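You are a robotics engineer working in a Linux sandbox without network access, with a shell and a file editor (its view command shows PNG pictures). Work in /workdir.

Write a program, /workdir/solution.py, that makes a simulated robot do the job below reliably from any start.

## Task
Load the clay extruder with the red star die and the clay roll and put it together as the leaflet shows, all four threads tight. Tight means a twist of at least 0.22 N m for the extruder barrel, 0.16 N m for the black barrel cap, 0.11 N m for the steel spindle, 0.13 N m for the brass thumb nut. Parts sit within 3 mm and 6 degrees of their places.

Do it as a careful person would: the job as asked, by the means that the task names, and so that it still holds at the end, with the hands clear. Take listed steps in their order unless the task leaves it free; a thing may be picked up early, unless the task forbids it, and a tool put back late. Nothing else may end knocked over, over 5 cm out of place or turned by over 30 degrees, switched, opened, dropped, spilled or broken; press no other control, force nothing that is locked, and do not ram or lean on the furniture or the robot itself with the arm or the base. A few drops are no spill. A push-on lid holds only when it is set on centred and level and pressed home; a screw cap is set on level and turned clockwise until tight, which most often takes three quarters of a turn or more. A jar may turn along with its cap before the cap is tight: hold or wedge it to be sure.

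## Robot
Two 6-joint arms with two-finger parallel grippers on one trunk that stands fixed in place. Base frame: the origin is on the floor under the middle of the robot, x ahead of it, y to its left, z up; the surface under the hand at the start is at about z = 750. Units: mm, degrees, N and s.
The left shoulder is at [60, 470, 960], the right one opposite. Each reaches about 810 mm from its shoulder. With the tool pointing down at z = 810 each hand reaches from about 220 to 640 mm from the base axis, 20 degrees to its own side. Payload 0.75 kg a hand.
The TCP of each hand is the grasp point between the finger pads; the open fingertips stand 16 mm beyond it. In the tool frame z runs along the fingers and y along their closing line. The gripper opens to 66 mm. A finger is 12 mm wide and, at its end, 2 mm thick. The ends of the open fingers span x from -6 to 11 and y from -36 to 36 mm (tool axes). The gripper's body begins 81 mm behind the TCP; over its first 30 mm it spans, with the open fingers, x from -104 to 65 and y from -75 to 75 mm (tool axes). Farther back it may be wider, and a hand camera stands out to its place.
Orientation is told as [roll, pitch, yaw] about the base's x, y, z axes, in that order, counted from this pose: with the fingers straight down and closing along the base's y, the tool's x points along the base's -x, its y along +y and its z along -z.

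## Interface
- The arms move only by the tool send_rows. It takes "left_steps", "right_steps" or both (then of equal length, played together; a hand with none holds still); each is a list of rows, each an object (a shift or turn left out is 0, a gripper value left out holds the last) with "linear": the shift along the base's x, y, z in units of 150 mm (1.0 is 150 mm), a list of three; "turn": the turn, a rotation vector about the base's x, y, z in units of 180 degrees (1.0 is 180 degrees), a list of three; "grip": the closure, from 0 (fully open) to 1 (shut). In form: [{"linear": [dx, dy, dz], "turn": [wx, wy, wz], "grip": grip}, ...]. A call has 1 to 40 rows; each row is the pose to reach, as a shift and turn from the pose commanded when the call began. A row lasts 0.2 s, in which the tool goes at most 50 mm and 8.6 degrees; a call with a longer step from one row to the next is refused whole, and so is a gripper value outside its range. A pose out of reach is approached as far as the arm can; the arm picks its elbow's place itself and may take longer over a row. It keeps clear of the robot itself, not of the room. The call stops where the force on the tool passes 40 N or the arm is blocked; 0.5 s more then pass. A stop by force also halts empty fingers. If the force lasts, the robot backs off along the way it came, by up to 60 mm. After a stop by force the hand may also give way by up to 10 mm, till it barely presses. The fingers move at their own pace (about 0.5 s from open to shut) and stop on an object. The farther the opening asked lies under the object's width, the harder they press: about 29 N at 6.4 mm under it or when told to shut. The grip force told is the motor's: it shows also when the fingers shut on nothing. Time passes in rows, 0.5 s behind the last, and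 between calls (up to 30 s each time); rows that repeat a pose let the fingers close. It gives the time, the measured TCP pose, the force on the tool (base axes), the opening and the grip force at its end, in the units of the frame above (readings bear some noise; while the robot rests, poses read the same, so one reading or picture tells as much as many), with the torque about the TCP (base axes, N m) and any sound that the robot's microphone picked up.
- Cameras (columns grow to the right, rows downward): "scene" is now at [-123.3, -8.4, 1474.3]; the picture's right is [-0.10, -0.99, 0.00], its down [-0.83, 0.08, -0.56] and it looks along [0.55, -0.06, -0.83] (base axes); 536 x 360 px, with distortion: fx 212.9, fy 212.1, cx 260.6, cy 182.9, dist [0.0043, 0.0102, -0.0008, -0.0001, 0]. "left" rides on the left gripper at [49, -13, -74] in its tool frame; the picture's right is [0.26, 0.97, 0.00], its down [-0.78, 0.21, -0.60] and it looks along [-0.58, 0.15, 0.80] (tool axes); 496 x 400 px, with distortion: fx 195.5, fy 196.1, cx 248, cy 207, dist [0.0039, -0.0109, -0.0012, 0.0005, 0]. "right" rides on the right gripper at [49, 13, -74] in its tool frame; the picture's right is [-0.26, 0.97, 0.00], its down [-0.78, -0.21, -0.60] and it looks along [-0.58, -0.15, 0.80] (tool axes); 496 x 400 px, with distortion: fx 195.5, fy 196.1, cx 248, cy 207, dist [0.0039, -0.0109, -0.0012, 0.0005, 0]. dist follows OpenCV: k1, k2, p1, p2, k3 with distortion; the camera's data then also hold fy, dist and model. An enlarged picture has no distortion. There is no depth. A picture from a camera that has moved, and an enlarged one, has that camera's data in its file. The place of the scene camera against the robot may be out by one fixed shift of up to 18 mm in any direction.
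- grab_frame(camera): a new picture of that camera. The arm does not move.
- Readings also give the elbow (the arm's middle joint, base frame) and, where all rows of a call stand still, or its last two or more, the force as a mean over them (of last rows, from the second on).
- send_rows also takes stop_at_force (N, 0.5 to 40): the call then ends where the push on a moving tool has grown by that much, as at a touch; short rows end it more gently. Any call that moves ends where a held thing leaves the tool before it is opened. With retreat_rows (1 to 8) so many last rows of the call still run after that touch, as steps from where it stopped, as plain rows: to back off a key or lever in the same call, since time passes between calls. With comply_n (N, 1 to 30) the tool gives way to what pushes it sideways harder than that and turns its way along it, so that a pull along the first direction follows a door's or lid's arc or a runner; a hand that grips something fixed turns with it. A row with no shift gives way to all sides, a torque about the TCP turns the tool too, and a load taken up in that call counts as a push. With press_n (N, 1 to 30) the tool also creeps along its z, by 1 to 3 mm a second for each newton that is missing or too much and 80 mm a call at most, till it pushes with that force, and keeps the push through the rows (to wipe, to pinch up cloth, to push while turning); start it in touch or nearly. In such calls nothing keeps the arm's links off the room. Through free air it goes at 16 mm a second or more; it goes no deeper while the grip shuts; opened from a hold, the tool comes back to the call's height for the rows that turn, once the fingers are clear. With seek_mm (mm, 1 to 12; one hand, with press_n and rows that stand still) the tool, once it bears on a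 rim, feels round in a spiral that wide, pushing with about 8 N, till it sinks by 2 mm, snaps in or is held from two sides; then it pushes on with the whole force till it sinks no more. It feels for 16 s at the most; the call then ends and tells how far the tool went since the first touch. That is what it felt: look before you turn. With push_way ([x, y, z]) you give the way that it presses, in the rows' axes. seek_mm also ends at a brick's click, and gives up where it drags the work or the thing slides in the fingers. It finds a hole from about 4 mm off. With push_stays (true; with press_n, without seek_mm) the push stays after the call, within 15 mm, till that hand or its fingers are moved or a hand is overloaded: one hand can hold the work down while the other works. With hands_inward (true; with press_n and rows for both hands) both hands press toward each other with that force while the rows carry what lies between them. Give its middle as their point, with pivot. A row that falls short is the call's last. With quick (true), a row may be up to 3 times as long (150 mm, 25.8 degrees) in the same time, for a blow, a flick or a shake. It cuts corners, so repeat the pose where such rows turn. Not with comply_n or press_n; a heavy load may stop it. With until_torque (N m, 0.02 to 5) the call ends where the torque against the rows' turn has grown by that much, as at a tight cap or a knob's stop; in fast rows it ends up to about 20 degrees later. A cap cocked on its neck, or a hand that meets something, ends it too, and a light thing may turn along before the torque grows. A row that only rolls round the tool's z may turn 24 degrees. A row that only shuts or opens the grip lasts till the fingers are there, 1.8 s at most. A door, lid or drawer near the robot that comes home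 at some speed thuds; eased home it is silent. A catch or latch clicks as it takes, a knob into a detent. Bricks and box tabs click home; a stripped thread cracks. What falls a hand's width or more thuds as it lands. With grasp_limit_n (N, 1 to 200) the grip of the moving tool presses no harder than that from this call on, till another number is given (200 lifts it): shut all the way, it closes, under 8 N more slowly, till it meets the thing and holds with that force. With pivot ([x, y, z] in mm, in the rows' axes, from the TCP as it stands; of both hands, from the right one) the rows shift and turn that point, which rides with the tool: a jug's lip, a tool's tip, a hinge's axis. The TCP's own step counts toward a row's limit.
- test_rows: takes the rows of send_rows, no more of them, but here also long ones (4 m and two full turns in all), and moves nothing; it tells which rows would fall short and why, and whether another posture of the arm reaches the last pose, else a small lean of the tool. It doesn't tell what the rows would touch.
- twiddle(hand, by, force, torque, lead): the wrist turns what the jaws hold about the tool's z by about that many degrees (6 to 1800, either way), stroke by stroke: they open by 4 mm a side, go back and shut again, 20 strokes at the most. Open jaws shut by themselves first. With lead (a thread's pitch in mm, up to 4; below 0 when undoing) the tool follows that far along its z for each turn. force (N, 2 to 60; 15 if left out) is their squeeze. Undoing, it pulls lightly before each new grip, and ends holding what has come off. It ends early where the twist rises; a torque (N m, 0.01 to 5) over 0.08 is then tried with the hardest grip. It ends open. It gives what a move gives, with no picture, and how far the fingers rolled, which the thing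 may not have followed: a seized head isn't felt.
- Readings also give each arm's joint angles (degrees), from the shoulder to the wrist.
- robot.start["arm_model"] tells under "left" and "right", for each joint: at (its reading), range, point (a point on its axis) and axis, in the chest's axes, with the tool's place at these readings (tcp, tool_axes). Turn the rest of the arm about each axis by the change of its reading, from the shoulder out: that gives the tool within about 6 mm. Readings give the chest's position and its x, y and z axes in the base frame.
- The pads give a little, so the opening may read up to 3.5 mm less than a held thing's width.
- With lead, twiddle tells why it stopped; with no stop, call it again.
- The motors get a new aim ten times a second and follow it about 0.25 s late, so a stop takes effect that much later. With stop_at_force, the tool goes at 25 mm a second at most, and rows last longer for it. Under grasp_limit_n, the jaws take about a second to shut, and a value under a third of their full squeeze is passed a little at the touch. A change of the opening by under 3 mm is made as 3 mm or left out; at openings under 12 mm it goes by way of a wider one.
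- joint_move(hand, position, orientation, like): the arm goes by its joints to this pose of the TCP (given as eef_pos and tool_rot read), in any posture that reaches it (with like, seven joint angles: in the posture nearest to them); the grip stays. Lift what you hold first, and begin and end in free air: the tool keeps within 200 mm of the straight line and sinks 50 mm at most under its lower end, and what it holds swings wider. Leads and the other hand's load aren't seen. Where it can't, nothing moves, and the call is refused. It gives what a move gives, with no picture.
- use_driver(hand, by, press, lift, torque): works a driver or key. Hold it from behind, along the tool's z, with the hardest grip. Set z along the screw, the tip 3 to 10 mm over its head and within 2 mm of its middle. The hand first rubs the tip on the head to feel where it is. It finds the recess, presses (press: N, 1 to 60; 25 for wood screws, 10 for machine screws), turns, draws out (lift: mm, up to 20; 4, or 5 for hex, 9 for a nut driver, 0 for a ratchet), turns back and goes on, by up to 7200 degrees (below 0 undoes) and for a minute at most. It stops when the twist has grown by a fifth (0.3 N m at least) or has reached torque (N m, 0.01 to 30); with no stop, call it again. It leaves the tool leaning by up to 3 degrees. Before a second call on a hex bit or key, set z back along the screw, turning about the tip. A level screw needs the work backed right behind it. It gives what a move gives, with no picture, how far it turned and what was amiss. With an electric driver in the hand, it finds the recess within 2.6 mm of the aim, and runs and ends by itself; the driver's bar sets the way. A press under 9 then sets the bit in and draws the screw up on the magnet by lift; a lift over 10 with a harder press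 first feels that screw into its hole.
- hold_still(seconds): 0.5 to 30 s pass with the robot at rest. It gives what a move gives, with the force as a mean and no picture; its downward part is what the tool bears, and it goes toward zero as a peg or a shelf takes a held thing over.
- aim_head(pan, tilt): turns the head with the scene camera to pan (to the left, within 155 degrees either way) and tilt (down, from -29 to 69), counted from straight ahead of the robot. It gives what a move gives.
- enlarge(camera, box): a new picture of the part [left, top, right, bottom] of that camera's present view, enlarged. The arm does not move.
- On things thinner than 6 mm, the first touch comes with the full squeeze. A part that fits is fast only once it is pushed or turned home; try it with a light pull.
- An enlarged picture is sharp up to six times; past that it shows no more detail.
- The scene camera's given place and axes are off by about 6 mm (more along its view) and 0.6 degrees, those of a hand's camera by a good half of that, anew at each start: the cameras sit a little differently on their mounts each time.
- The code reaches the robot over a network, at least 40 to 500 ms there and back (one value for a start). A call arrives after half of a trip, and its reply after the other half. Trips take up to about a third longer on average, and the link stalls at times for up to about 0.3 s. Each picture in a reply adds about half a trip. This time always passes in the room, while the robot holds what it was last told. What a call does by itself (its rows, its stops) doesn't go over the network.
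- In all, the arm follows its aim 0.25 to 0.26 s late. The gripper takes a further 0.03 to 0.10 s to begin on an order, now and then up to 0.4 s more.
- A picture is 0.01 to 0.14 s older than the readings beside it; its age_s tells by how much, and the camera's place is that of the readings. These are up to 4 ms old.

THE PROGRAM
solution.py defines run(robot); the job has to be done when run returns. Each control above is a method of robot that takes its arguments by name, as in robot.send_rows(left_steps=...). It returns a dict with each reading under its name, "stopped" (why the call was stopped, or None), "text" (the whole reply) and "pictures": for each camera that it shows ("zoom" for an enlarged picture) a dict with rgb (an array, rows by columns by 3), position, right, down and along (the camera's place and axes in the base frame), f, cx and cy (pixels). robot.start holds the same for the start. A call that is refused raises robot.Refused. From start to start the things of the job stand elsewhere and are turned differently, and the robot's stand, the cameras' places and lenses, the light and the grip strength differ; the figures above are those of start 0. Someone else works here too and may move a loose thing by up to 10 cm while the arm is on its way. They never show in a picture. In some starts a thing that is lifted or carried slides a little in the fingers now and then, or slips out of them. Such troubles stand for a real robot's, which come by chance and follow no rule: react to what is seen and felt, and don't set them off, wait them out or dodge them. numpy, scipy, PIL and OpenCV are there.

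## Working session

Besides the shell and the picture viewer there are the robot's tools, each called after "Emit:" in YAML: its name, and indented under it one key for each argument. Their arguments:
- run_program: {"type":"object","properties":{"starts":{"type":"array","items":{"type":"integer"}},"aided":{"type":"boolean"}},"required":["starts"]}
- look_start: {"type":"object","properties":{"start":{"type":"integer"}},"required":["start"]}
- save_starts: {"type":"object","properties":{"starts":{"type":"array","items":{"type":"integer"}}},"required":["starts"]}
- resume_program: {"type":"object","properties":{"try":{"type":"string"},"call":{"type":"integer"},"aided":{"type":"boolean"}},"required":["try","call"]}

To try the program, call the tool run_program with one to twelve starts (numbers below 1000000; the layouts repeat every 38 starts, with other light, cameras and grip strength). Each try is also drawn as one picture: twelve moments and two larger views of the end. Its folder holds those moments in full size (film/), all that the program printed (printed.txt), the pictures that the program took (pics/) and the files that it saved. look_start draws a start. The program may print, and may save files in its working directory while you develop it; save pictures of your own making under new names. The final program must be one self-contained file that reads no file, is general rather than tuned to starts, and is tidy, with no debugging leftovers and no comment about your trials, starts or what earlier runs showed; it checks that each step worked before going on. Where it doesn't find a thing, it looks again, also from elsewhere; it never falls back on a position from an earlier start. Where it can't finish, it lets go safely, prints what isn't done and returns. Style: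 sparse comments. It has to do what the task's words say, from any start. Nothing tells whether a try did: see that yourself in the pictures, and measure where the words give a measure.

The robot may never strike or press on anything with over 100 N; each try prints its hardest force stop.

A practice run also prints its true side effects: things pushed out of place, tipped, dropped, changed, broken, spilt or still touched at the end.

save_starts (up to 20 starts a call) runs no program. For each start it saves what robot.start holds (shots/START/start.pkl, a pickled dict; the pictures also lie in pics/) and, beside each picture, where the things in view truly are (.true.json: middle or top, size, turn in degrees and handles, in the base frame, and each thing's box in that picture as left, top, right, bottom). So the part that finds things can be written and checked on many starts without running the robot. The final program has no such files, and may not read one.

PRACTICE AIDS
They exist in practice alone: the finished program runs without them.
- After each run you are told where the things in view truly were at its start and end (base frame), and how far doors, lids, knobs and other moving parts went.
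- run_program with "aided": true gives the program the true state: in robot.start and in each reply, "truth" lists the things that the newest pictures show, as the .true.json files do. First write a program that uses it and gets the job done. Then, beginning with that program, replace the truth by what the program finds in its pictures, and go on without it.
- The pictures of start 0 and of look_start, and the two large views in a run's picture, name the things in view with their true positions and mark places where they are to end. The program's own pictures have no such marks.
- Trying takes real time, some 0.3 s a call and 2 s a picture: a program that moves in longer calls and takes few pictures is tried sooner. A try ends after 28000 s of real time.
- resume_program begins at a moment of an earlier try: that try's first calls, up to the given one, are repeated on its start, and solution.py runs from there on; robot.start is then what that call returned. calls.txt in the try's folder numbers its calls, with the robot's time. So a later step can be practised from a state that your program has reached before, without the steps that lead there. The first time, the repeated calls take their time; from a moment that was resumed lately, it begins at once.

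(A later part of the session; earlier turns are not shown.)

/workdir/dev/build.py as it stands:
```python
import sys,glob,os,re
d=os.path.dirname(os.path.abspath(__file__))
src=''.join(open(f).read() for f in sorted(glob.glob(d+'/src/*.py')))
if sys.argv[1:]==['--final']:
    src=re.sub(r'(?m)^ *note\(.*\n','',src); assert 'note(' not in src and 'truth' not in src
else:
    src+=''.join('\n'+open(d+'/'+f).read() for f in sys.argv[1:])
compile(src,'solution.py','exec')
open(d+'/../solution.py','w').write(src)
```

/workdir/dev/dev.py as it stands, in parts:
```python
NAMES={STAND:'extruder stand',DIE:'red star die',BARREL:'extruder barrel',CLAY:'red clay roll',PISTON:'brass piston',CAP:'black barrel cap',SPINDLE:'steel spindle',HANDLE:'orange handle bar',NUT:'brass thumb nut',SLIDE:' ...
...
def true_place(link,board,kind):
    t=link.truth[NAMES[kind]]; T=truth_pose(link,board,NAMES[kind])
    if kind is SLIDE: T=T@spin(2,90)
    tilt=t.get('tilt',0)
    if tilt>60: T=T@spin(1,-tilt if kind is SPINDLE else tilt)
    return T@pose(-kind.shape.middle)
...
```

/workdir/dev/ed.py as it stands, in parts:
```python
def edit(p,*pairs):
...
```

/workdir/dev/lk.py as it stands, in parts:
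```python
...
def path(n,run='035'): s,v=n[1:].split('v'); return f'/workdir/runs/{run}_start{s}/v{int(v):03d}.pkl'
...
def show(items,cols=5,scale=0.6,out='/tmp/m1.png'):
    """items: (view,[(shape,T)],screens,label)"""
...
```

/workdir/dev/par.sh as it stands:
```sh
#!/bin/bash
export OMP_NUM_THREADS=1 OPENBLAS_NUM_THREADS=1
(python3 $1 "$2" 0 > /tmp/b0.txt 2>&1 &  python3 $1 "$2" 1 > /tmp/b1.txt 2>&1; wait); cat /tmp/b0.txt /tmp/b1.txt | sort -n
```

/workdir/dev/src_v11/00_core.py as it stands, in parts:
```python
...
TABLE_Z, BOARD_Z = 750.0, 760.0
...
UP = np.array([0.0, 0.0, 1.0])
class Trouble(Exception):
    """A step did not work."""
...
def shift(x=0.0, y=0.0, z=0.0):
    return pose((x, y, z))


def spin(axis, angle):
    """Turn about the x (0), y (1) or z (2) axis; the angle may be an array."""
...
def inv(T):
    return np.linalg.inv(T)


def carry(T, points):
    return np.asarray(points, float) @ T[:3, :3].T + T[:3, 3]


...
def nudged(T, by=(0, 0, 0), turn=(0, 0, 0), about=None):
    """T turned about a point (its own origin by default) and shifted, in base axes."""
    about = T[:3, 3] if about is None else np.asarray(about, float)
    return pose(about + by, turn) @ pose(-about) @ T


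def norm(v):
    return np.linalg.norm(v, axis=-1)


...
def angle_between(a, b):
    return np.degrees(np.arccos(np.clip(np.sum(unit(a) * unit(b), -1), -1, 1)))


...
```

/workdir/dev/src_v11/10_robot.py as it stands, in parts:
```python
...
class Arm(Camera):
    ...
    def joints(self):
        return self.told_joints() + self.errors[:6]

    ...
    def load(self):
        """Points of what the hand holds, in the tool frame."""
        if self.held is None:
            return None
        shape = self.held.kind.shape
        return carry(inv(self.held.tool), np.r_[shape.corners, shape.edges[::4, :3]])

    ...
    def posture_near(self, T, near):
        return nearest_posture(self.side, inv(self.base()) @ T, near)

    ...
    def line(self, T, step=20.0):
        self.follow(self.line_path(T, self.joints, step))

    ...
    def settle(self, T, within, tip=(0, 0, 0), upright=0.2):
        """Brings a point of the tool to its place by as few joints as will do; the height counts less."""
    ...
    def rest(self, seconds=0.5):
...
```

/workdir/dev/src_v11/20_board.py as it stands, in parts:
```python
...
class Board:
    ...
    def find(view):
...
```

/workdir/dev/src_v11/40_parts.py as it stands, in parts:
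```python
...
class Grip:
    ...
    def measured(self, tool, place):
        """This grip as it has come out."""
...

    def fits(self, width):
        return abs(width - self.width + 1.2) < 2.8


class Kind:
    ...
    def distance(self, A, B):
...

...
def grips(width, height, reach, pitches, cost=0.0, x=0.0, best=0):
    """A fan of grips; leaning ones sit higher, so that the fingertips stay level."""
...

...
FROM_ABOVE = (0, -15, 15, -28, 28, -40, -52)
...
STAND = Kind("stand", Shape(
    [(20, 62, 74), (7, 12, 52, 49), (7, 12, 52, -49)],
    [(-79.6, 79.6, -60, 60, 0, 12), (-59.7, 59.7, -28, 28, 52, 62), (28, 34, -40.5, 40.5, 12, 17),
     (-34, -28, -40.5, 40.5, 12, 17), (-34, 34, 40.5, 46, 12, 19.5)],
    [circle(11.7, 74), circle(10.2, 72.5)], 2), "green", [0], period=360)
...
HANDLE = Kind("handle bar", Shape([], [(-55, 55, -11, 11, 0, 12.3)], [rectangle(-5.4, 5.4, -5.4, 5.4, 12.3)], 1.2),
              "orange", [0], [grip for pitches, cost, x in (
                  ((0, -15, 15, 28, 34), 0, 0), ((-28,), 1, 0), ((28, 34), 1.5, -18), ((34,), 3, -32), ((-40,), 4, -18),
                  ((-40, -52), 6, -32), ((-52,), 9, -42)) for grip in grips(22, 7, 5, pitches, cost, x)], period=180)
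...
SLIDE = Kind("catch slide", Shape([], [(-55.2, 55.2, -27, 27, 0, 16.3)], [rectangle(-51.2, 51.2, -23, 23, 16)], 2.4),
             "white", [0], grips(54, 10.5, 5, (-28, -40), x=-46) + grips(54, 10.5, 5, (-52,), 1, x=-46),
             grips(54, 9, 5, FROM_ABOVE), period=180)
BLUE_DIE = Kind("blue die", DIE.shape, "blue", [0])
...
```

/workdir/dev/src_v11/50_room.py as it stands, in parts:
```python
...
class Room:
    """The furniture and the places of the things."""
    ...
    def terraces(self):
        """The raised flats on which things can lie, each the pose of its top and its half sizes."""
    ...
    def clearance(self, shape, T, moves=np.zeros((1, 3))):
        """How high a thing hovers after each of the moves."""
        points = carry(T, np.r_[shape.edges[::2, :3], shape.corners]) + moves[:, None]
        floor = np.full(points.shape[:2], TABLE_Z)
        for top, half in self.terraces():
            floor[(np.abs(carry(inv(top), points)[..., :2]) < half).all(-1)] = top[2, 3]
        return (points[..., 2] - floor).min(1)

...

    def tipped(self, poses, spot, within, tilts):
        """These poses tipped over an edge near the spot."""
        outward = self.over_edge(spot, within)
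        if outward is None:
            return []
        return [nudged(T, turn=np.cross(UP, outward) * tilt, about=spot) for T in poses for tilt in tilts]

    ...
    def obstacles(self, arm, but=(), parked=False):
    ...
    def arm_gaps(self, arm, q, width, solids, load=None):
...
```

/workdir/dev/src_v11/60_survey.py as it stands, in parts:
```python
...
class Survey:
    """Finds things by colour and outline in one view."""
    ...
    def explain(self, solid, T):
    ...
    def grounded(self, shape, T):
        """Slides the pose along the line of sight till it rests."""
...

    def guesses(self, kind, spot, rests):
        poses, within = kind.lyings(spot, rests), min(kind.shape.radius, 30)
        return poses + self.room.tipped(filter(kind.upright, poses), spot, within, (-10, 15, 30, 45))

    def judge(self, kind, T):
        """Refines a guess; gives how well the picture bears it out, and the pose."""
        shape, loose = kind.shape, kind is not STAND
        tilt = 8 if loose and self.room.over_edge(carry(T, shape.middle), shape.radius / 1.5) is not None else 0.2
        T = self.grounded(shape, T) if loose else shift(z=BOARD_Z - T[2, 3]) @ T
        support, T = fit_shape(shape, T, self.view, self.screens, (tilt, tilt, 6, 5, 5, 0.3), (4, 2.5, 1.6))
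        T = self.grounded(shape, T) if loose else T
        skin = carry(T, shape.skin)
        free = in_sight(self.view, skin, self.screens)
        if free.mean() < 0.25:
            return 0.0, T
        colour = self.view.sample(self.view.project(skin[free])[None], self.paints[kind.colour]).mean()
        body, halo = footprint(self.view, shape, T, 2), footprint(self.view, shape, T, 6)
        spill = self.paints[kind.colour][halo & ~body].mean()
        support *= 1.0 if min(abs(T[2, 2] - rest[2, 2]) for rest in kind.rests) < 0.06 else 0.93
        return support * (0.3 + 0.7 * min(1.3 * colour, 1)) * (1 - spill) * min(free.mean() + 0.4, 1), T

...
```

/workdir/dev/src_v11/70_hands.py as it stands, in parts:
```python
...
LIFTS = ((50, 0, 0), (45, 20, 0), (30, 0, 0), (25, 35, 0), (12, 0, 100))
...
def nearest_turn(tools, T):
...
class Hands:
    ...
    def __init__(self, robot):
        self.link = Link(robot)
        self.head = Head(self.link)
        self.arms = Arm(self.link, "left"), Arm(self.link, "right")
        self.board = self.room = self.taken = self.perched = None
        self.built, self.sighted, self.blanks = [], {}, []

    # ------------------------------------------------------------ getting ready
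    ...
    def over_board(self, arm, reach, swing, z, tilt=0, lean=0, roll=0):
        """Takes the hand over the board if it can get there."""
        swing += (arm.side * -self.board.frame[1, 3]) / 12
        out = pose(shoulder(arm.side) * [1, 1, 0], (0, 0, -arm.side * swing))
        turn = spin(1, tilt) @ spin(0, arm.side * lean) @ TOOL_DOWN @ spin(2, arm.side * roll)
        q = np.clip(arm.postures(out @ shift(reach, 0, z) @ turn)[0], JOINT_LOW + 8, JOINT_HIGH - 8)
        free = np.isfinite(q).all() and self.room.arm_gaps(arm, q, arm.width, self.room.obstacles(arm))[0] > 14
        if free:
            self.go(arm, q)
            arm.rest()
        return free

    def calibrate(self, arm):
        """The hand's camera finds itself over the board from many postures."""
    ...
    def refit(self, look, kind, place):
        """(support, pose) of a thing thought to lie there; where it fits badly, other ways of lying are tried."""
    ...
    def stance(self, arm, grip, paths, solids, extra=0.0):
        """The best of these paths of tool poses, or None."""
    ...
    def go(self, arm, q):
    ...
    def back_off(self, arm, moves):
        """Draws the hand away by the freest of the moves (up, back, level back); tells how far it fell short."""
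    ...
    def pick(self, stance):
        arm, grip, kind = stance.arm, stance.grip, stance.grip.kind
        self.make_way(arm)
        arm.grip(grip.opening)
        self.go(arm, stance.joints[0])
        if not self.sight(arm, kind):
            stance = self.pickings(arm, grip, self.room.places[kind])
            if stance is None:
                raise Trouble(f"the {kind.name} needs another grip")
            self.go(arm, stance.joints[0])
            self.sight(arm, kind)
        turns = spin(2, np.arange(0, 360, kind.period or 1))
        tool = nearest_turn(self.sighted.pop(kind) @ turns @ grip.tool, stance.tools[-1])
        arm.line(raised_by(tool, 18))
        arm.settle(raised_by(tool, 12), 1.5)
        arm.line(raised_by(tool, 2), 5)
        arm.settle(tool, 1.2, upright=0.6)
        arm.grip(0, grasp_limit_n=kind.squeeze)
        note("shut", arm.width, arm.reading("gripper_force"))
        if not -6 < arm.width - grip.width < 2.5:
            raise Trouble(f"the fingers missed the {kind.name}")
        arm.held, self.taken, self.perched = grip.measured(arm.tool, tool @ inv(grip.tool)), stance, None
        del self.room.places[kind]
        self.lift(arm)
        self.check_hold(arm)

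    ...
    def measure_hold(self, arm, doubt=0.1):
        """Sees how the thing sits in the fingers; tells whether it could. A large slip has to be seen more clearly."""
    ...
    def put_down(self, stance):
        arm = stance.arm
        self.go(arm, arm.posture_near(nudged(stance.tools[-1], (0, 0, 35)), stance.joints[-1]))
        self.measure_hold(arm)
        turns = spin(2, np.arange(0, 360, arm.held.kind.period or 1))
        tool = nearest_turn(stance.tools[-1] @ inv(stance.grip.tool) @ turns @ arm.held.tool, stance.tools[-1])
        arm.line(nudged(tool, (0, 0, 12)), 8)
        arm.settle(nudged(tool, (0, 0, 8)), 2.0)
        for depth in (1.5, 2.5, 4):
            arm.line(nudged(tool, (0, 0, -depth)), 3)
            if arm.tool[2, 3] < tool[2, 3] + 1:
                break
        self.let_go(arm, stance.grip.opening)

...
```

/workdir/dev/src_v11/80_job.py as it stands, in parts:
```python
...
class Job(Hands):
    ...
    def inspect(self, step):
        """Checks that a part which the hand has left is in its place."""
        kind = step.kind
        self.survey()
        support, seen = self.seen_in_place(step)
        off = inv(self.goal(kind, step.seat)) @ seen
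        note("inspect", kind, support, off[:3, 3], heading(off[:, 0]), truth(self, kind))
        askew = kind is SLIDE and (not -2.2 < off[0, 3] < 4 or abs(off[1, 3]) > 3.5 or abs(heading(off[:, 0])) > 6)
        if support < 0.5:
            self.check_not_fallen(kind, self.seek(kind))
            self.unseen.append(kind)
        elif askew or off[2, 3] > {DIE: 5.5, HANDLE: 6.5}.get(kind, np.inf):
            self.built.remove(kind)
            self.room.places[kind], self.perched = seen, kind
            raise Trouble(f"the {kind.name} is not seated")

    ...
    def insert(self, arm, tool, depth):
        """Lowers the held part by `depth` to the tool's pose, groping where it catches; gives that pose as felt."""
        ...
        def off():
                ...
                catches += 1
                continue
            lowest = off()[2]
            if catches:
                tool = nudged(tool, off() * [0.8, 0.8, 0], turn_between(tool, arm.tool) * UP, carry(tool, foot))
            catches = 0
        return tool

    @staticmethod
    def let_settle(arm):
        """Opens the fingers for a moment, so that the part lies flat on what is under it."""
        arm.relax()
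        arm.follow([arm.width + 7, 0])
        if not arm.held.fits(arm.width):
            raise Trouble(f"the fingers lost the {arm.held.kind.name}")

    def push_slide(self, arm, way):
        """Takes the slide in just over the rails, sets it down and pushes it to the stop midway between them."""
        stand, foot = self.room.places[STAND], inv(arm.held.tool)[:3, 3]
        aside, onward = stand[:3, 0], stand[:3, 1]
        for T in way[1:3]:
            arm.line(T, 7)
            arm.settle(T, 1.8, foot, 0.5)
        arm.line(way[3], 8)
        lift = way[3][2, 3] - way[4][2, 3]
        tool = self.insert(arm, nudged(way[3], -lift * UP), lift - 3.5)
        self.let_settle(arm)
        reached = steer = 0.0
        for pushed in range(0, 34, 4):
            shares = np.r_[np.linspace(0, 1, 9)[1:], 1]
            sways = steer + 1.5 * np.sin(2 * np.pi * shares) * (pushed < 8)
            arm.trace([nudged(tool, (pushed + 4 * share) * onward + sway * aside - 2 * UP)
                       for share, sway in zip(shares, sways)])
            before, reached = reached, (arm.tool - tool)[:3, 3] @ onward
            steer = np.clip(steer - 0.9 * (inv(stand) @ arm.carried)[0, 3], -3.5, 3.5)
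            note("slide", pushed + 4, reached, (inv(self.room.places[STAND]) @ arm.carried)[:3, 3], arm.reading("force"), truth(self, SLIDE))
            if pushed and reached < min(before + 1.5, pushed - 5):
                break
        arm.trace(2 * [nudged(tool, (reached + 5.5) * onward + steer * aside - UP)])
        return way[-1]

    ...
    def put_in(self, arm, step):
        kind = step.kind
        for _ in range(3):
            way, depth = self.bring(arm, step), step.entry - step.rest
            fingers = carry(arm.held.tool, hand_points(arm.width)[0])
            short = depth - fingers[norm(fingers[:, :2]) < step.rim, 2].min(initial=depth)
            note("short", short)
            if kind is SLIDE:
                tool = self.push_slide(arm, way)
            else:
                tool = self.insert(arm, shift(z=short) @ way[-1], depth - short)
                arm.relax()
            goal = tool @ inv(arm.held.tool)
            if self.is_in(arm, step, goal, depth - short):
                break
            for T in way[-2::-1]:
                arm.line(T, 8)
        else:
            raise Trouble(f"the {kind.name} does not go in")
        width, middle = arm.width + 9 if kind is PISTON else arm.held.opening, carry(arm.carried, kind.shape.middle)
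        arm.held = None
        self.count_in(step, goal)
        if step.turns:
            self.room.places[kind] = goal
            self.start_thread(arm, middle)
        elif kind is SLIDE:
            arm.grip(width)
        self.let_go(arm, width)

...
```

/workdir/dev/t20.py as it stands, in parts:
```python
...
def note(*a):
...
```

View /tmp/m1.png

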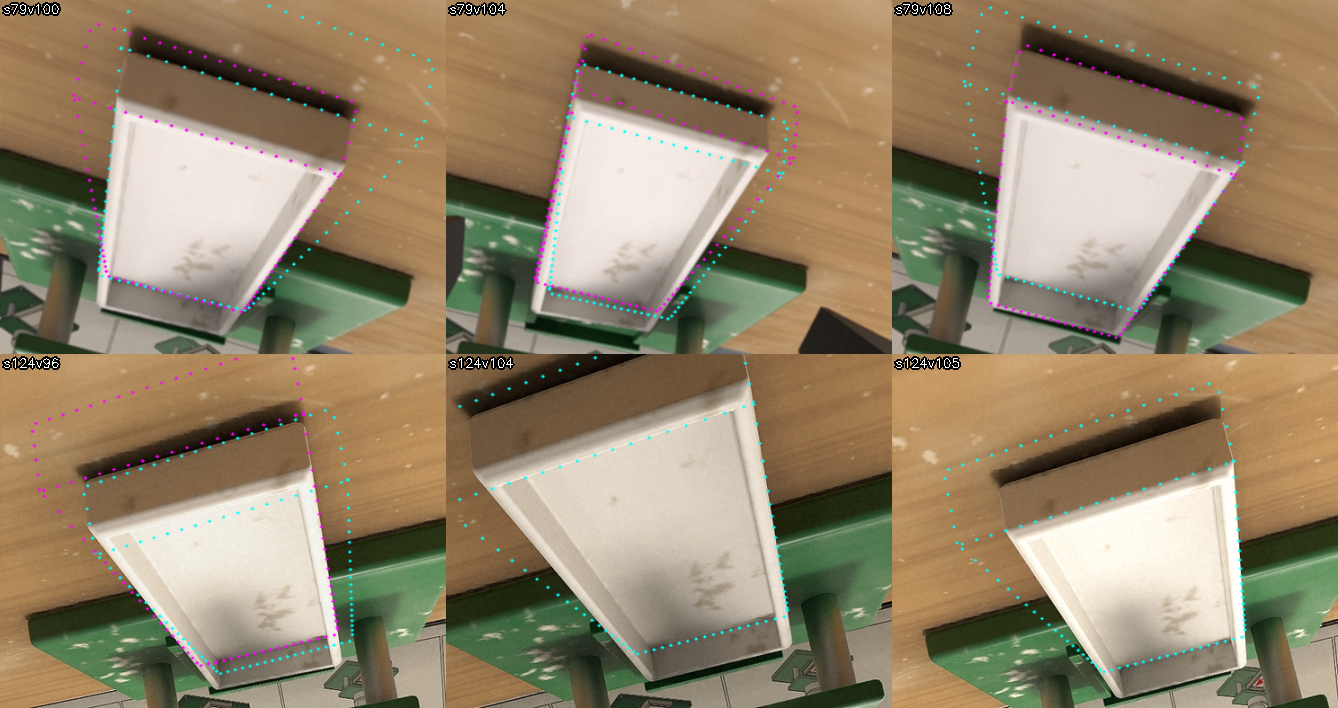

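```bash
cd /workdir/runs; for d in 04[016]_* 050_*; do awk -v d=$d '/SAVED nut/{f=1} f&&/ short /{g=1; printf "\n%s:",d} g&&/ over /{g=0} g&&/settle \[/{s=$0; sub(/.*settle \[/,"",s); sub(/\].*/,"",s); split(s,a," "); printf " %.0f", sqrt(a[1]^2+a[2]^2)}' $d/log.txt; done; echo; cat ../dev/ed.py; cat ../dev/sup.py | head -40
```

```text
040_start81: 2 1 1 1
040_start83: 2 1 1 1
040_start89: 2 2
040_start89: 1 1
040_start93: 2 2
041_start121: 3 2 3 3 3 3 3
041_start127: 3 2 1
041_start132: 3 3 3 2 1
041_start87: 3 3 1
046_start127: 2 2
046_start130: 2 2 2 1 1 1
046_start130: 2
046_start41: 2 2 2 2 1 1 1
046_start49: 3 2 2 2 2 1
046_start76: 3 2 3 2 1 1
046_start82: 3 2 2 2
046_start82: 2 1
046_start85: 3 2 2
046_start91: 2
046_start92: 2 1 1 1 1
050_start124: 1 20 20 20 19 19 22 22 22 22 22
050_start130: 1 1 1 1 1
050_start48: 2
050_start49: 3 2 1
050_start77: 2 2 2 1
050_start78:
050_start78: 2 2 2 2 2 20 21 21 21 21 28 27 26 25 24
050_start78: 3 2
050_start79: 2 2 1 21 21 20 15 15 19 19 19 19 19
050_start79: 2 1
050_start80: 2 1
050_start84: 2 3 1
050_start86: 4 3 2 1
050_start88: 2 2 2
050_start90: 2 1
def edit(p,*pairs):
    p='/workdir/dev/src/'+p; s=open(p).read()
    for a,b in pairs:
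        if isinstance(a,tuple):
            i=s.index(a[0]); j=s.index(a[1],i) if a[1] else len(s); s=s[:i]+b+s[j:]
        else:
            assert s.count(a)==1,(p,a,s.count(a)); s=s.replace(a,b)
    open(p,'w').write(s)
exec(open('/workdir/dev/lk.py').read())
B=pickle.load(open('looks_0.pkl','rb'))+pickle.load(open('looks_1.pkl','rb'))
def prof(shape,T,view,sc,half,n):
    points,uv,normals,shares=drawn(shape,T,view,sc)
    if len(points)<8: return None
    scales=pixels_per_mm(view,carry(T,points)); scale=min(np.median(scales),6.0); zoom=np.maximum(scales/scale,0.8)
    nz=normals*zoom[:,None]
    offsets=np.arange(-14,14.1,0.5); line=uv[:,None]+nz[:,None]*offsets[:,None]; aside=nz[:,None,::-1]*[1,-1]
    P=np.array([view.sample(line+k*aside,shading(view)) for k in np.linspace(-half,half,n)])
    return P,offsets,normals,shares,scale
def steps(P):
    sharp,soft=(gaussian_filter1d(P,s,axis=-2,order=1,mode='nearest') for s in (1.4,7.0))
    return (sharp-0.7*soft)*9
def total(hits,normals,shares):
    borne,every,few=(normals.T*hits*shares)@normals,(normals.T*shares)@normals,np.eye(2)/len(hits)
    worst=np.linalg.eigvals(np.linalg.solve(every+few,borne+hits@shares*few)).real.min()
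    return (hits@shares+worst)/2
def variants(shape,T,view,sc):
    r=prof(shape,T,view,sc,4,5)
    if r is None: return None
    P,off,normals,shares,scale=r; S=steps(P); out={}
    for name,st in (('short',norm(S[1:4].mean(0))),('long',norm(S.mean(0))),('agree',np.sqrt(np.maximum((S[:2].mean(0)*S[3:].mean(0)).sum(-1),0)))):
        peak=np.zeros_like(st); peak[:,1:-1]=st[:,1:-1]*((st[:,1:-1]>=st[:,:-2])&(st[:,1:-1]>=st[:,2:]))
        for tol in (0.3,0.5):
            w=np.abs(off)<=max(tol*scale,1.2)
            m=peak[:,w].max(1); noise=np.median(st)
            out[f'{name} {tol} old']=total(np.minimum(1.6*m/(m+.5),1),normals,shares)
            out[f'{name} {tol} sq.3']=total(np.minimum(1.15*m*m/(m*m+.09),1),normals,shares)
            out[f'{name} {tol} noise']=total(np.minimum(1.1*m*m/(m*m+(2.5*noise)**2+.01),1),normals,shares)
            near=st[:,np.abs(off)<=max(1.3*scale,4)].max(1)
            out[f'{name} {tol} dom']=total(np.minimum(1.15*m*m/(m*m+.04),1)*np.clip(2*m/(near+1e-6)-.4,0,1),normals,shares)
    return out
R=[]
for f,md,T,wrong in B:
    d=load(f); v,sc,kind=d[:3]
    for lab,G in [(1,T)]+[(0,G) for G in wrong]:
        o=variants(kind.shape,G,v,sc)
        if o and (lab==0 or d[6]>0.62): R.append((kind.name,md,lab,o))
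pickle.dump(R,open('/tmp/sup.pkl','wb'))
lab=np.array([r[2] for r in R])
```

```bash
cd /workdir/dev; cat > /tmp/e1.py <<'E'
import sys; sys.path.insert(0,'/workdir/dev')
from ed import edit
edit('40_parts.py',
("""             "white", [0], grips(54, 10.5, 5, (-28, -40), x=-46) + grips(54, 10.5, 5, (-52,), 1, x=-46),
             grips(54, 9, 5, FROM_ABOVE), period=180)""",
"""             "white", [0], [grip for pitches, cost in (((-28, -40), 0), ((-46,), 1), ((-52,), 4))
                            for grip in grips(54, 10.5, 5, pitches, cost, -46)],
             grips(54, 9, 5, FROM_ABOVE), period=180)"""),
("""    def fits(self, width):""",
"""    def slip(self, other):
        \"\"\"How far the part moves from this grip to the other.\"\"\"
        corners = self.kind.shape.corners
        return norm(carry(self.tool @ inv(other.tool), corners) - corners).max()

    def fits(self, width):"""))
edit('70_hands.py',
("""        arm.rest()
        if not (arm.held.fits(arm.width) and self.measure_hold(arm)):
            raise Trouble(f"the {arm.held.kind.name} is not in the fingers as it should be")
""",
"""        \"\"\"The slide is seen end on, where edges behind it can feign a slip: that has to show from two places.\"\"\"
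        arm.rest()
        before = arm.held
        if not (before.fits(arm.width) and self.measure_hold(arm)):
            raise Trouble(f"the {before.kind.name} is not in the fingers as it should be")
        if before.kind is SLIDE and before.slip(arm.held) > 6:
            slipped, arm.held = arm.held, before
            self.back_off(arm, LIFTS[2:4])
            arm.held = min(arm.held, slipped, key=before.slip) if self.measure_hold(arm) else slipped
            note("slip?", before.slip(slipped), before.slip(arm.held))
"""),
("""        arm.grip(0, grasp_limit_n=kind.squeeze)
""","""        self.perched = None
        arm.grip(0, grasp_limit_n=kind.squeeze)
"""),
("""        arm.held, self.taken, self.perched = grip.measured(arm.tool, tool @ inv(grip.tool)), stance, None
""","""        arm.held, self.taken = grip.measured(arm.tool, tool @ inv(grip.tool)), stance
"""),
("""        arm = stance.arm
        self.go(arm, arm.posture_near(nudged(stance.tools[-1], (0, 0, 35)), stance.joints[-1]))
        self.measure_hold(arm)
        turns = spin(2, np.arange(0, 360, arm.held.kind.period or 1))
        tool = nearest_turn(stance.tools[-1] @ inv(stance.grip.tool) @ turns @ arm.held.tool, stance.tools[-1])
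""","""        \"\"\"Makes up for a slip in the fingers, unless that would take the hand into something.\"\"\"
        arm, planned, kind = stance.arm, stance.tools[-1], stance.grip.kind
        self.go(arm, arm.posture_near(nudged(planned, (0, 0, 35)), stance.joints[-1]))
        self.measure_hold(arm)
        turns = spin(2, np.arange(0, 360, kind.period or 1))
        tool = nearest_turn(planned @ inv(stance.grip.tool) @ turns @ arm.held.tool, planned)
        q = arm.posture_near(tool, stance.joints[-1])
        if np.isnan(q).any() or self.room.arm_gaps(arm, q, arm.width, self.room.obstacles(arm))[0] < -8:
            tool = nudged(planned, -min(self.room.clearance(kind.shape, planned @ inv(arm.held.tool))[0], 0) * UP)
            note("put down as planned", tool[2, 3] - planned[2, 3])
"""))
edit('80_job.py',
("""        for T in way[1:3]:
            arm.line(T, 7)
            arm.settle(T, 1.8, foot, 0.5)
        arm.line(way[3], 8)
""","""        for number, T in enumerate(way[1:4]):
            arm.line(T, 7)
            if (T - arm.tool)[:3, 3] @ onward > 9:
                self.draw_out(arm, way)
                raise Trouble("the slide catches on its way in")
            if number < 2:
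                arm.settle(T, 1.8, foot, 0.5)
"""),
("""    def push_slide(self, arm, way):""","""    @staticmethod
    def draw_out(arm, way):
        for T in way[:-1][1::-1]:
            arm.line(T, 8)

    def push_slide(self, arm, way):"""),
("""            for T in way[-2::-1]:
                arm.line(T, 8)
        else:""","""            self.draw_out(arm, way)
        else:"""),
("""            self.room.places[kind], self.perched = seen, kind
""","""            self.room.places[kind], self.perched = seen, kind if off[0, 3] > -38 else None
"""))
edit('60_survey.py',
("""    def guesses(self, kind, spot, rests):""","""    def lowest(self, kind, T):
        \"\"\"The pose as it rests; a long flat thing that reaches over an edge lies with its middle lowest.\"\"\"
        shape, poses = kind.shape, [T]
        if kind.period:
            flat = nudged(T, turn=np.degrees(np.cross(T[:3, 2], UP)), about=carry(T, shape.middle))
            poses += self.room.tipped([flat], carry(T, shape.middle), shape.radius, range(0, 15, 2))
        poses = [self.grounded(shape, T) for T in poses]
        return min(poses, key=lambda G: carry(G, shape.middle)[2] - 1.5 * (G is poses[0]))

    def guesses(self, kind, spot, rests):"""),
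("""        T = self.grounded(shape, T) if loose else shift(z=BOARD_Z - T[2, 3]) @ T
""","""        T = self.lowest(kind, T) if loose else shift(z=BOARD_Z - T[2, 3]) @ T
"""),
("""        T = self.grounded(shape, T) if loose else T
""","""        T = self.lowest(kind, T) if loose else T
"""))
E
python3 /tmp/e1.py; cat src/00_core.py | sed -n 1,80p; ls /workdir/runs/050_start79/s*.pkl /workdir/runs/050_start124/s*.pkl | xargs -n1 basename | tr '\n' ' '
```

```text
"""Loads and assembles the clay extruder. Lengths are in mm, angles in degrees."""
import contextlib
import copy
import functools
import itertools

import cv2
import numpy as np
from scipy.ndimage import gaussian_filter1d
from scipy.optimize import least_squares
from scipy.sparse.csgraph import dijkstra
from scipy.spatial import ConvexHull
from scipy.spatial.transform import Rotation

TABLE_Z, BOARD_Z = 750.0, 760.0
BOARD_HALF = np.array([160.0, 400.0])
UP = np.array([0.0, 0.0, 1.0])


class Trouble(Exception):
    """A step did not work."""


def retrying(action, arguments):
    """Calls the action with one argument after the other till it works."""
    for argument in arguments:
        try:
            return action(argument)
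        except (Trouble, ValueError, LookupError, cv2.error) as trouble:
            note("TROUBLE", trouble)
            print(f"Setback: {trouble}.")
            last = trouble
    raise Trouble(last)


def first(pair):
    return pair[0]


# ---------------------------------------------------------------- geometry

def pose(at=(0, 0, 0), turn=(0, 0, 0)):
    T = np.eye(4)
    T[:3, :3] = cv2.Rodrigues(np.radians(np.array(turn, float)))[0]
    T[:3, 3] = at
    return T


def shift(x=0.0, y=0.0, z=0.0):
    return pose((x, y, z))


def spin(axis, angle):
    """Turn about the x (0), y (1) or z (2) axis; the angle may be an array."""
    a = np.radians(angle)
    T = np.zeros(np.shape(a) + (4, 4))
    i, j = (axis + 1) % 3, (axis + 2) % 3
    T[..., 3, 3] = T[..., axis, axis] = 1
    T[..., i, i] = T[..., j, j] = np.cos(a)
    T[..., j, i] = np.sin(a)
    T[..., i, j] = -np.sin(a)
    return T


def inv(T):
    return np.linalg.inv(T)


def carry(T, points):
    return np.asarray(points, float) @ T[:3, :3].T + T[:3, 3]


def turn_between(A, B):
    return Rotation.from_matrix(B[:3, :3] @ A[:3, :3].T).as_rotvec(degrees=True)


def nudged(T, by=(0, 0, 0), turn=(0, 0, 0), about=None):
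    """T turned about a point (its own origin by default) and shifted, in base axes."""
    about = T[:3, 3] if about is None else np.asarray(about, float)
    return pose(about + by, turn) @ pose(-about) @ T
s000.pkl s002.pkl s008.pkl s011.pkl s018.pkl s021.pkl s027.pkl s030.pkl s037.pkl s040.pkl s047.pkl s050.pkl s059.pkl s062.pkl s069.pkl s072.pkl s079.pkl s082.pkl s085.pkl s086.pkl s093.pkl s094.pkl s097.pkl s099.pkl s101.pkl s102.pkl s106.pkl s107.pkl s110.pkl s111.pkl s114.pkl s115.pkl s118.pkl s119.pkl spindle.pkl start.pkl s000.pkl s002.pkl s008.pkl s011.pkl s019.pkl s022.pkl s028.pkl s031.pkl s041.pkl s044.pkl s051.pkl s054.pkl s064.pkl s067.pkl s071.pkl s078.pkl s081.pkl s088.pkl s091.pkl s097.pkl s098.pkl s101.pkl s102.pkl s105.pkl s106.pkl s109.pkl s110.pkl s115.pkl slide.pkl spindle.pkl start.pkl 
```

```bash
cd /workdir/dev; cat > /tmp/e2.py <<'E'
import sys; sys.path.insert(0,'/workdir/dev')
from ed import edit
edit('50_room.py',
(("""        for top, half in self.terraces():
            local = carry(inv(top), point)[:2]""","    def tipped("),
"""        nearest = (within, None)
        for top, half in self.terraces():
            local = carry(inv(top), point)[:2]
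            beyond = np.abs(local) - half
            axis = beyond.argmax()
            nearest = min(nearest, (abs(beyond[axis]), np.sign(local[axis]) * top[:3, axis]), key=first)
        return nearest[1]

"""))
E
python3 /tmp/e2.py
cat > /tmp/sv1.py <<'E'
exec(open('/workdir/dev/lk.py').read())
import types,time
def mk(f):
    vd,wood,frame,fixed,places,built,tr=load(f)
    v=object.__new__(View); v.__dict__.update(vd)
    room=Room(frame,()); room.fixed=list(fixed); room.places=dict(places)
    return v,wood,room,built,tr
new=Survey.lowest
def old(self,kind,T): return self.grounded(kind.shape,T)
files=sys.argv[1:]
for f in files:
    v,wood,room,built,tr=mk(f)
    link=types.SimpleNamespace(truth=tr); board=types.SimpleNamespace(frame=room.frame)
    if STAND not in room.places: room.places[STAND]=true_place(link,board,STAND)
    out=[]
    for kind in (SLIDE,HANDLE):
        if kind in built or NAMES[kind] not in tr: continue
        T0=true_place(link,board,kind); o=f"{kind.name[:6]} tilt{tr[NAMES[kind]]['tilt']:2}"
        for fn in (old,new):
            Survey.lowest=fn
            s=Survey(room,copy.copy(v),wood); s.explain(STAND.shape,room.places[STAND])
            for k in built[1:]: s.explain(k.shape,room.places[k])
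            t=time.time(); sc,T=s.find(kind)
            o+=' | %.2f err%4.1f tilt%4.1f %.1fs'%(sc,kind.distance(T,T0),angle_between(T[:3,2],UP),time.time()-t) if T is not None else ' | none'
        out.append(o)
    print(f.split('/')[-2][4:].ljust(9),f[-8:-4],'   '.join(out),flush=True)
E
R=/workdir/runs; (python3 /tmp/sv1.py $R/050_start79/s{097,098,101,102,105,106,109}.pkl $R/050_start124/s{093,094,097,101,102,106}.pkl > /tmp/a1.txt &  python3 /tmp/sv1.py $(ls $R/036_*/s000.pkl $R/037_*/s000.pkl $R/035_*/s000.pkl 2>/dev/null | head -36) > /tmp/a2.txt; wait); cat /tmp/a1.txt /tmp/a2.txt
```

```text
start79   s097 catch  tilt10 | 0.24 err47.3 tilt 1.2 1.1s | 0.22 err52.5 tilt 4.2 2.2s
start79   s098 catch  tilt10 | 0.61 err11.8 tilt 3.5 0.6s | 0.61 err 5.9 tilt 8.0 1.2s
start79   s101 catch  tilt10 | 0.63 err10.5 tilt 0.3 0.6s | 0.60 err 8.7 tilt 8.1 1.2s
start79   s102 catch  tilt10 | 0.60 err11.3 tilt 3.4 0.6s | 0.61 err 6.0 tilt 8.0 1.2s
start79   s105 catch  tilt10 | 0.61 err11.9 tilt 3.5 0.6s | 0.60 err 8.7 tilt 8.2 1.2s
start79   s106 catch  tilt10 | 0.61 err11.8 tilt 3.6 0.6s | 0.61 err 8.6 tilt 8.2 1.1s
start79   s109 catch  tilt10 | 0.59 err11.3 tilt 3.6 0.6s | 0.59 err 8.3 tilt 8.2 1.2s
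start124  s093 catch  tilt10 | 0.28 err41.5 tilt 0.8 1.1s | 0.20 err59.7 tilt 6.0 2.0s
start124  s094 catch  tilt10 | 0.63 err11.8 tilt 2.1 0.6s | 0.60 err 6.4 tilt 8.0 1.1s
start124  s097 catch  tilt10 | 0.63 err11.0 tilt 1.8 0.6s | 0.59 err 4.2 tilt 8.1 1.1s
start124  s101 catch  tilt10 | 0.64 err11.1 tilt 1.8 0.6s | 0.57 err 8.4 tilt 8.0 1.1s
start124  s102 catch  tilt10 | 0.65 err11.3 tilt 1.8 0.6s | 0.61 err 6.4 tilt 6.0 1.1s
start124  s106 catch  tilt10 | 0.71 err11.1 tilt 2.3 0.6s | 0.58 err 8.4 tilt 8.0 1.2s
start0    s000 catch  tilt 0 | 0.91 err 0.2 tilt 0.1 0.2s | 0.91 err 0.2 tilt 0.1 0.2s   handle tilt 0 | 0.90 err 0.3 tilt 0.0 0.2s | 0.90 err 0.3 tilt 0.0 0.2s
start10   s000 catch  tilt 0 | 0.80 err 1.4 tilt 0.0 0.6s | 0.80 err 1.4 tilt 0.0 0.9s   handle tilt 0 | 0.86 err 1.6 tilt 2.2 0.2s | 0.86 err 1.6 tilt 2.2 0.2s
start13   s000 catch  tilt 0 | 1.00 err 0.3 tilt 0.0 0.2s | 1.00 err 0.3 tilt 0.0 0.2s   handle tilt 0 | 0.88 err 0.7 tilt 0.0 0.2s | 0.88 err 0.7 tilt 0.0 0.2s
start16   s000 catch  tilt 0 | 0.84 err 1.1 tilt 0.0 0.6s | 0.84 err 1.1 tilt 0.0 0.9s   handle tilt 0 | 0.96 err 1.9 tilt 1.4 0.2s | 0.96 err 1.9 tilt 1.4 0.2s
start17   s000 catch  tilt 0 | 0.79 err 2.1 tilt 2.0 0.5s | 0.79 err 2.1 tilt 2.0 1.0s   handle tilt 0 | 0.95 err 2.4 tilt 3.9 0.2s | 0.95 err 0.4 tilt 0.0 0.2s
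start18   s000 catch  tilt 0 | 0.89 err 3.0 tilt 0.0 0.2s | 0.89 err 3.0 tilt 0.0 0.2s   handle tilt 0 | 0.80 err 0.8 tilt 0.0 0.5s | 0.80 err 0.8 tilt 0.0 0.6s
start19   s000 catch  tilt 0 | 0.91 err 2.1 tilt 3.2 0.2s | 0.91 err 2.1 tilt 3.2 0.3s   handle tilt 0 | 0.72 err 1.0 tilt 0.0 0.5s | 0.72 err 1.0 tilt 0.0 0.7s
start4    s000 catch  tilt 0 | 0.82 err 2.3 tilt 1.9 0.5s | 0.82 err 2.3 tilt 1.9 0.9s   handle tilt 0 | 0.76 err 0.3 tilt 0.0 0.5s | 0.76 err 0.3 tilt 0.0 0.6s
start5    s000 catch  tilt 0 | 0.98 err 4.6 tilt 3.8 0.2s | 0.98 err 0.6 tilt 0.0 0.3s   handle tilt 0 | 0.79 err 0.3 tilt 0.0 0.5s | 0.79 err 0.3 tilt 0.0 0.7s
start6    s000 catch  tilt 0 | 0.93 err 0.4 tilt 0.0 0.2s | 0.93 err 0.4 tilt 0.0 0.3s   handle tilt 0 | 0.95 err 1.4 tilt 0.0 0.2s | 0.95 err 1.4 tilt 0.0 0.2s
start7    s000 catch  tilt 0 | 0.74 err 2.6 tilt 0.0 0.6s | 0.74 err 2.6 tilt 0.0 0.8s   handle tilt 0 | 0.85 err 1.9 tilt 1.2 0.5s | 0.85 err 1.9 tilt 1.2 0.8s
start9    s000 catch  tilt 0 | 0.74 err 1.4 tilt 0.0 0.5s | 0.74 err 1.4 tilt 0.0 1.0s   handle tilt 0 | 0.62 err 0.9 tilt 0.2 0.5s | 0.62 err 0.9 tilt 0.2 0.8s
start1    s000 catch  tilt 0 | 0.80 err 0.4 tilt 0.0 0.5s | 0.80 err 0.4 tilt 0.0 0.9s   handle tilt 0 | 0.86 err 1.1 tilt 0.0 0.2s | 0.86 err 1.1 tilt 0.0 0.2s
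start11   s000 catch  tilt 0 | 0.70 err 0.8 tilt 0.0 0.5s | 0.70 err 0.8 tilt 0.0 0.8s   handle tilt 0 | 0.89 err 2.2 tilt 0.0 0.1s | 0.89 err 2.2 tilt 0.0 0.2s
start12   s000 catch  tilt 0 | 0.79 err 1.2 tilt 0.0 0.5s | 0.79 err 1.2 tilt 0.0 0.7s   handle tilt 0 | 0.87 err 2.1 tilt 3.1 0.1s | 0.87 err 2.1 tilt 3.1 0.2s
start14   s000 catch  tilt 0 | 1.00 err 1.0 tilt 2.5 0.2s | 1.00 err 1.0 tilt 2.5 0.3s   handle tilt 0 | 0.95 err 1.8 tilt 4.8 0.1s | 0.95 err 0.8 tilt 0.0 0.2s
start16   s000 catch  tilt 0 | 0.84 err 0.9 tilt 0.0 0.5s | 0.84 err 0.9 tilt 0.0 0.8s   handle tilt 0 | 0.86 err 1.0 tilt 0.6 0.1s | 0.86 err 1.0 tilt 0.6 0.2s
start18   s000 catch  tilt 0 | 0.67 err 2.7 tilt 0.0 0.5s | 0.67 err 2.7 tilt 0.0 0.8s   handle tilt 0 | 0.76 err 0.5 tilt 0.0 0.4s | 0.76 err 0.5 tilt 0.0 0.5s
start2    s000 catch  tilt 0 | 0.67 err 3.1 tilt 0.0 0.5s | 0.67 err 3.1 tilt 0.0 0.8s   handle tilt 0 | 0.74 err 0.6 tilt 0.0 0.5s | 0.74 err 0.6 tilt 0.0 0.6s
start3    s000 catch  tilt 0 | 0.89 err 0.7 tilt 0.1 0.2s | 0.89 err 0.7 tilt 0.1 0.2s   handle tilt 0 | 0.90 err 0.3 tilt 0.0 0.1s | 0.90 err 0.3 tilt 0.0 0.1s
start4    s000 catch  tilt 0 | 0.93 err 2.1 tilt 2.8 0.2s | 0.93 err 2.1 tilt 2.8 0.3s   handle tilt 0 | 0.77 err 1.0 tilt 0.0 0.5s | 0.77 err 1.0 tilt 0.0 0.5s
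start7    s000 catch  tilt 0 | 0.77 err 1.5 tilt 0.0 0.5s | 0.77 err 1.5 tilt 0.0 0.7s   handle tilt 0 | 0.90 err 1.5 tilt 2.3 0.1s | 0.90 err 1.5 tilt 2.3 0.2s
start8    s000 catch  tilt 0 | 0.71 err 0.9 tilt 0.0 0.5s | 0.71 err 0.9 tilt 0.0 0.9s   handle tilt 0 | 0.77 err 0.2 tilt 0.0 0.4s | 0.77 err 0.2 tilt 0.0 0.6s
start9    s000 catch  tilt 0 | 0.69 err 1.8 tilt 0.0 0.5s | 0.69 err 1.8 tilt 0.0 1.0s   handle tilt 0 | 0.71 err 1.3 tilt 3.5 0.5s | 0.71 err 1.3 tilt 3.5 0.7s
start38   s000 catch  tilt 0 | 0.80 err 2.6 tilt 0.0 0.5s | 0.80 err 2.6 tilt 0.0 1.0s   handle tilt 0 | 0.83 err 0.3 tilt 0.0 0.5s | 0.83 err 0.3 tilt 0.0 0.6s
start43   s000 catch  tilt 0 | 0.82 err 6.5 tilt 4.2 0.5s | 0.83 err 1.5 tilt 0.0 0.8s   handle tilt 0 | 0.98 err 1.1 tilt 0.0 0.1s | 0.98 err 1.1 tilt 0.0 0.2s
start44   s000 catch  tilt 0 | 0.90 err 0.3 tilt 0.0 0.2s | 0.90 err 0.3 tilt 0.0 0.3s   handle tilt 0 | 0.95 err 0.4 tilt 0.0 0.1s | 0.95 err 0.4 tilt 0.0 0.2s
start45   s000 catch  tilt 0 | 0.65 err 1.3 tilt 0.0 0.5s | 0.65 err 1.3 tilt 0.0 0.9s   handle tilt 0 | 0.98 err 1.3 tilt 2.5 0.2s | 0.98 err 1.3 tilt 2.5 0.2s
start47   s000 catch  tilt 0 | 0.97 err 0.3 tilt 0.1 0.2s | 0.97 err 0.3 tilt 0.1 0.3s   handle tilt 0 | 0.86 err 2.2 tilt 3.4 0.2s | 0.86 err 2.2 tilt 3.4 0.2s
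start48   s000 catch  tilt 0 | 0.79 err 1.0 tilt 0.0 0.5s | 0.79 err 1.0 tilt 0.0 0.9s   handle tilt 0 | 0.82 err 1.6 tilt 2.4 0.5s | 0.82 err 1.6 tilt 2.4 0.6s
start51   s000 catch  tilt 0 | 0.77 err 1.1 tilt 0.1 0.5s | 0.77 err 1.1 tilt 0.1 0.8s   handle tilt 0 | 0.96 err 0.9 tilt 0.0 0.2s | 0.96 err 0.9 tilt 0.0 0.1s
start53   s000 catch  tilt 0 | 0.69 err 1.4 tilt 0.0 0.5s | 0.69 err 1.4 tilt 0.0 0.8s   handle tilt 0 | 0.97 err 1.8 tilt 3.4 0.1s | 0.97 err 1.8 tilt 3.4 0.2s
start54   s000 catch  tilt 0 | 0.81 err 0.9 tilt 0.0 0.5s | 0.81 err 0.9 tilt 0.0 0.8s   handle tilt 0 | 0.95 err 1.9 tilt 1.8 0.1s | 0.95 err 1.9 tilt 1.8 0.2s
start55   s000 catch  tilt 0 | 0.80 err 4.2 tilt 2.3 0.5s | 0.81 err 2.0 tilt 0.0 1.1s   handle tilt 0 | 0.97 err 3.1 tilt 3.6 0.2s | 0.97 err 0.5 tilt 0.0 0.2s
start56   s000 catch  tilt 0 | 0.94 err 2.9 tilt 0.0 0.2s | 0.94 err 2.9 tilt 0.0 0.2s   handle tilt 0 | 0.83 err 0.3 tilt 0.0 0.5s | 0.83 err 0.3 tilt 0.0 0.5s
start57   s000 catch  tilt 0 | 0.81 err 3.6 tilt 4.0 0.5s | 0.82 err 1.9 tilt 0.0 1.0s   handle tilt 0 | 0.76 err 1.5 tilt 0.0 0.5s | 0.76 err 1.5 tilt 0.0 0.5s
```

```bash
cd /workdir/dev; cat > /tmp/sv2.py <<'E'
exec(open('/tmp/sv1.py').read().split('files=')[0])
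R='/workdir/runs/050_start'
it=[]
for s,sv,n in ((79,98,100),(79,102,104),(79,106,108),(124,94,96),(124,102,104),(124,102,105)):
    v,wood,room,built,tr=mk(f'{R}{s}/s{sv:03d}.pkl')
    S=Survey(room,copy.copy(v),wood); S.explain(STAND.shape,room.places[STAND])
    for k in built[1:]: S.explain(k.shape,room.places[k])
    sc,T=S.find(SLIDE)
    d=D(f'{R}{s}/v{n:03d}.pkl')
    h=object.__new__(Hands); h.room=room; h.perched=None; room.places=dict(d.places)
    sup,G=h.refit(d.look,SLIDE,T)
    f=lambda T:(carry(inv(room.places[STAND])@T,SLIDE.shape.middle).round(1),round(angle_between(T[:3,2],UP),1))
    print(s,n,round(sc,2),f(T),round(sup,2),f(G))
    it.append((d.view,[(SLIDE.shape,T),(SLIDE.shape,G)],d.screens,f'{s} {n}'))
show(it,3,0.9)
E
python3 /tmp/sv2.py
```

```text
79 100 0.61 (array([  3. , -85.1,  16. ]), np.float64(8.0)) 0.94 (array([  7.7, -81.8,  18.2]), np.float64(8.1))
79 104 0.61 (array([  2.7, -86.6,  15.9]), np.float64(8.0)) 0.71 (array([  7.3, -82.4,  18.7]), np.float64(7.6))
79 108 0.61 (array([  7.9, -88.4,  17.1]), np.float64(8.2)) 0.93 (array([  7.8, -82.3,  18.4]), np.float64(8.0))
124 96 0.6 (array([ -7.3, -85.4,  16.1]), np.float64(8.0)) 0.64 (array([ -2.8, -78.3,  17.8]), np.float64(9.3))
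124 104 0.61 (array([ -7.6, -85.1,  15.9]), np.float64(6.0)) 0.63 (array([   2.9, -102.5,   22.7]), np.float64(14.5))
124 105 0.61 (array([ -7.6, -85.1,  15.9]), np.float64(6.0)) 0.7 (array([  2.9, -76.7,  16.6]), np.float64(9.1))
```

View /tmp/m1.png

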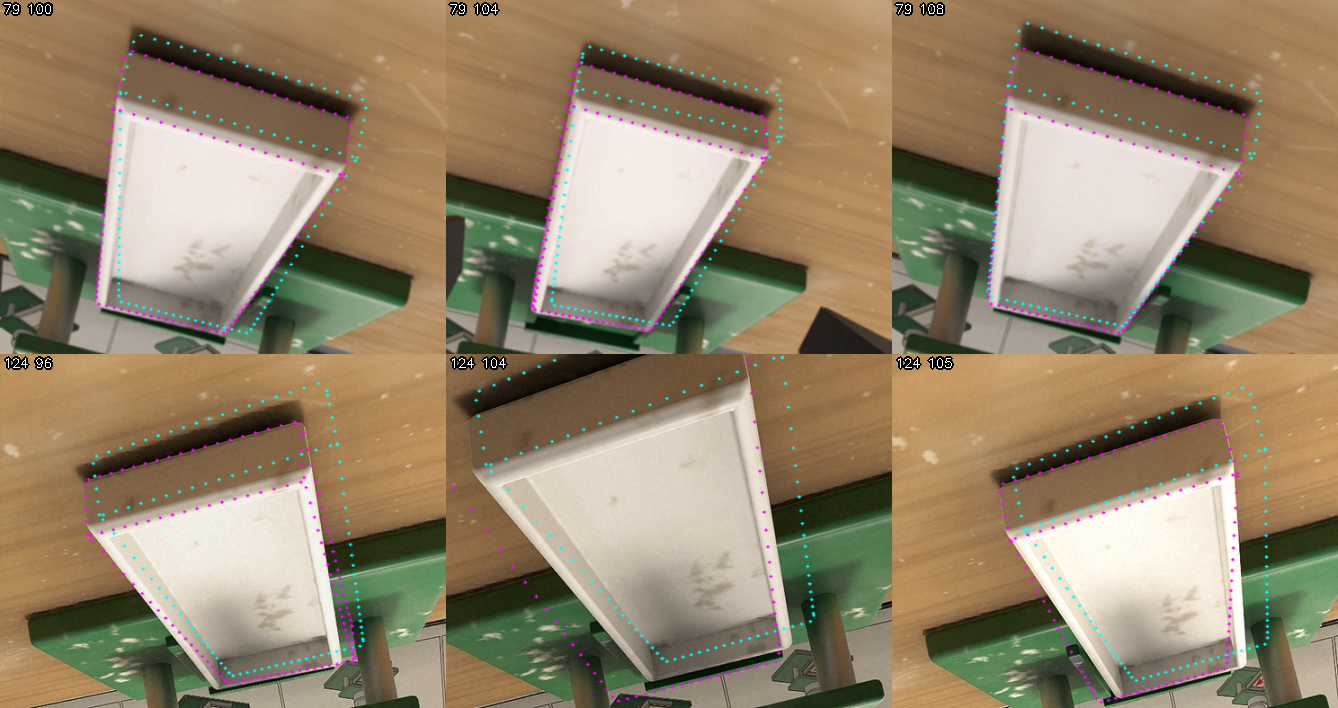

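```bash
cd /workdir/dev; Q=1 timeout 560 ./par.sh ksim.py "range(20)" 2>&1 | tail -30; rm -f s0??.pkl v0??_survey.jpg; python3 build.py hooks.py dev.py t15.py
```

```text
0 (500,30,y-90) sw66 17s
1 (550,-20,y-90) sw61 12s
2 (500,-70,y-90) sw62 13s
3 (500,130,y-90) sw67 19s
4 (500,30,y-90) sw72 18s
5 (550,30,y-90) sw57 12s
6 (500,30,y-90) sw74 18s
7 (477,-37,y77) sw63 16s
8 (550,80,y-90) sw70 17s
9 (550,80,y-90) rol:r-60(9) <see roll 0.23@measure_hold50> sw61 25s
10 (500,-70,y-90) rol:l-60(7) <see roll 0.23@measure_hold50> sw69 17s
11 (442,-337,y-169) sw72 38s
12 (550,18,y-74) sw65 16s
13 (514,102,y-73) sw76 27s
14 (500,30,y-90) sw67 15s
15 (550,80,y-90) sw62 13s
16 (600,30,y-90) rol:l-60(7) <see roll 0.23@measure_hold50> sw71 18s
17 (500,80,y-90) sw69 15s
18 (550,-20,y-90) sw61 11s
19 (550,-20,y-90) sw58 9s
```

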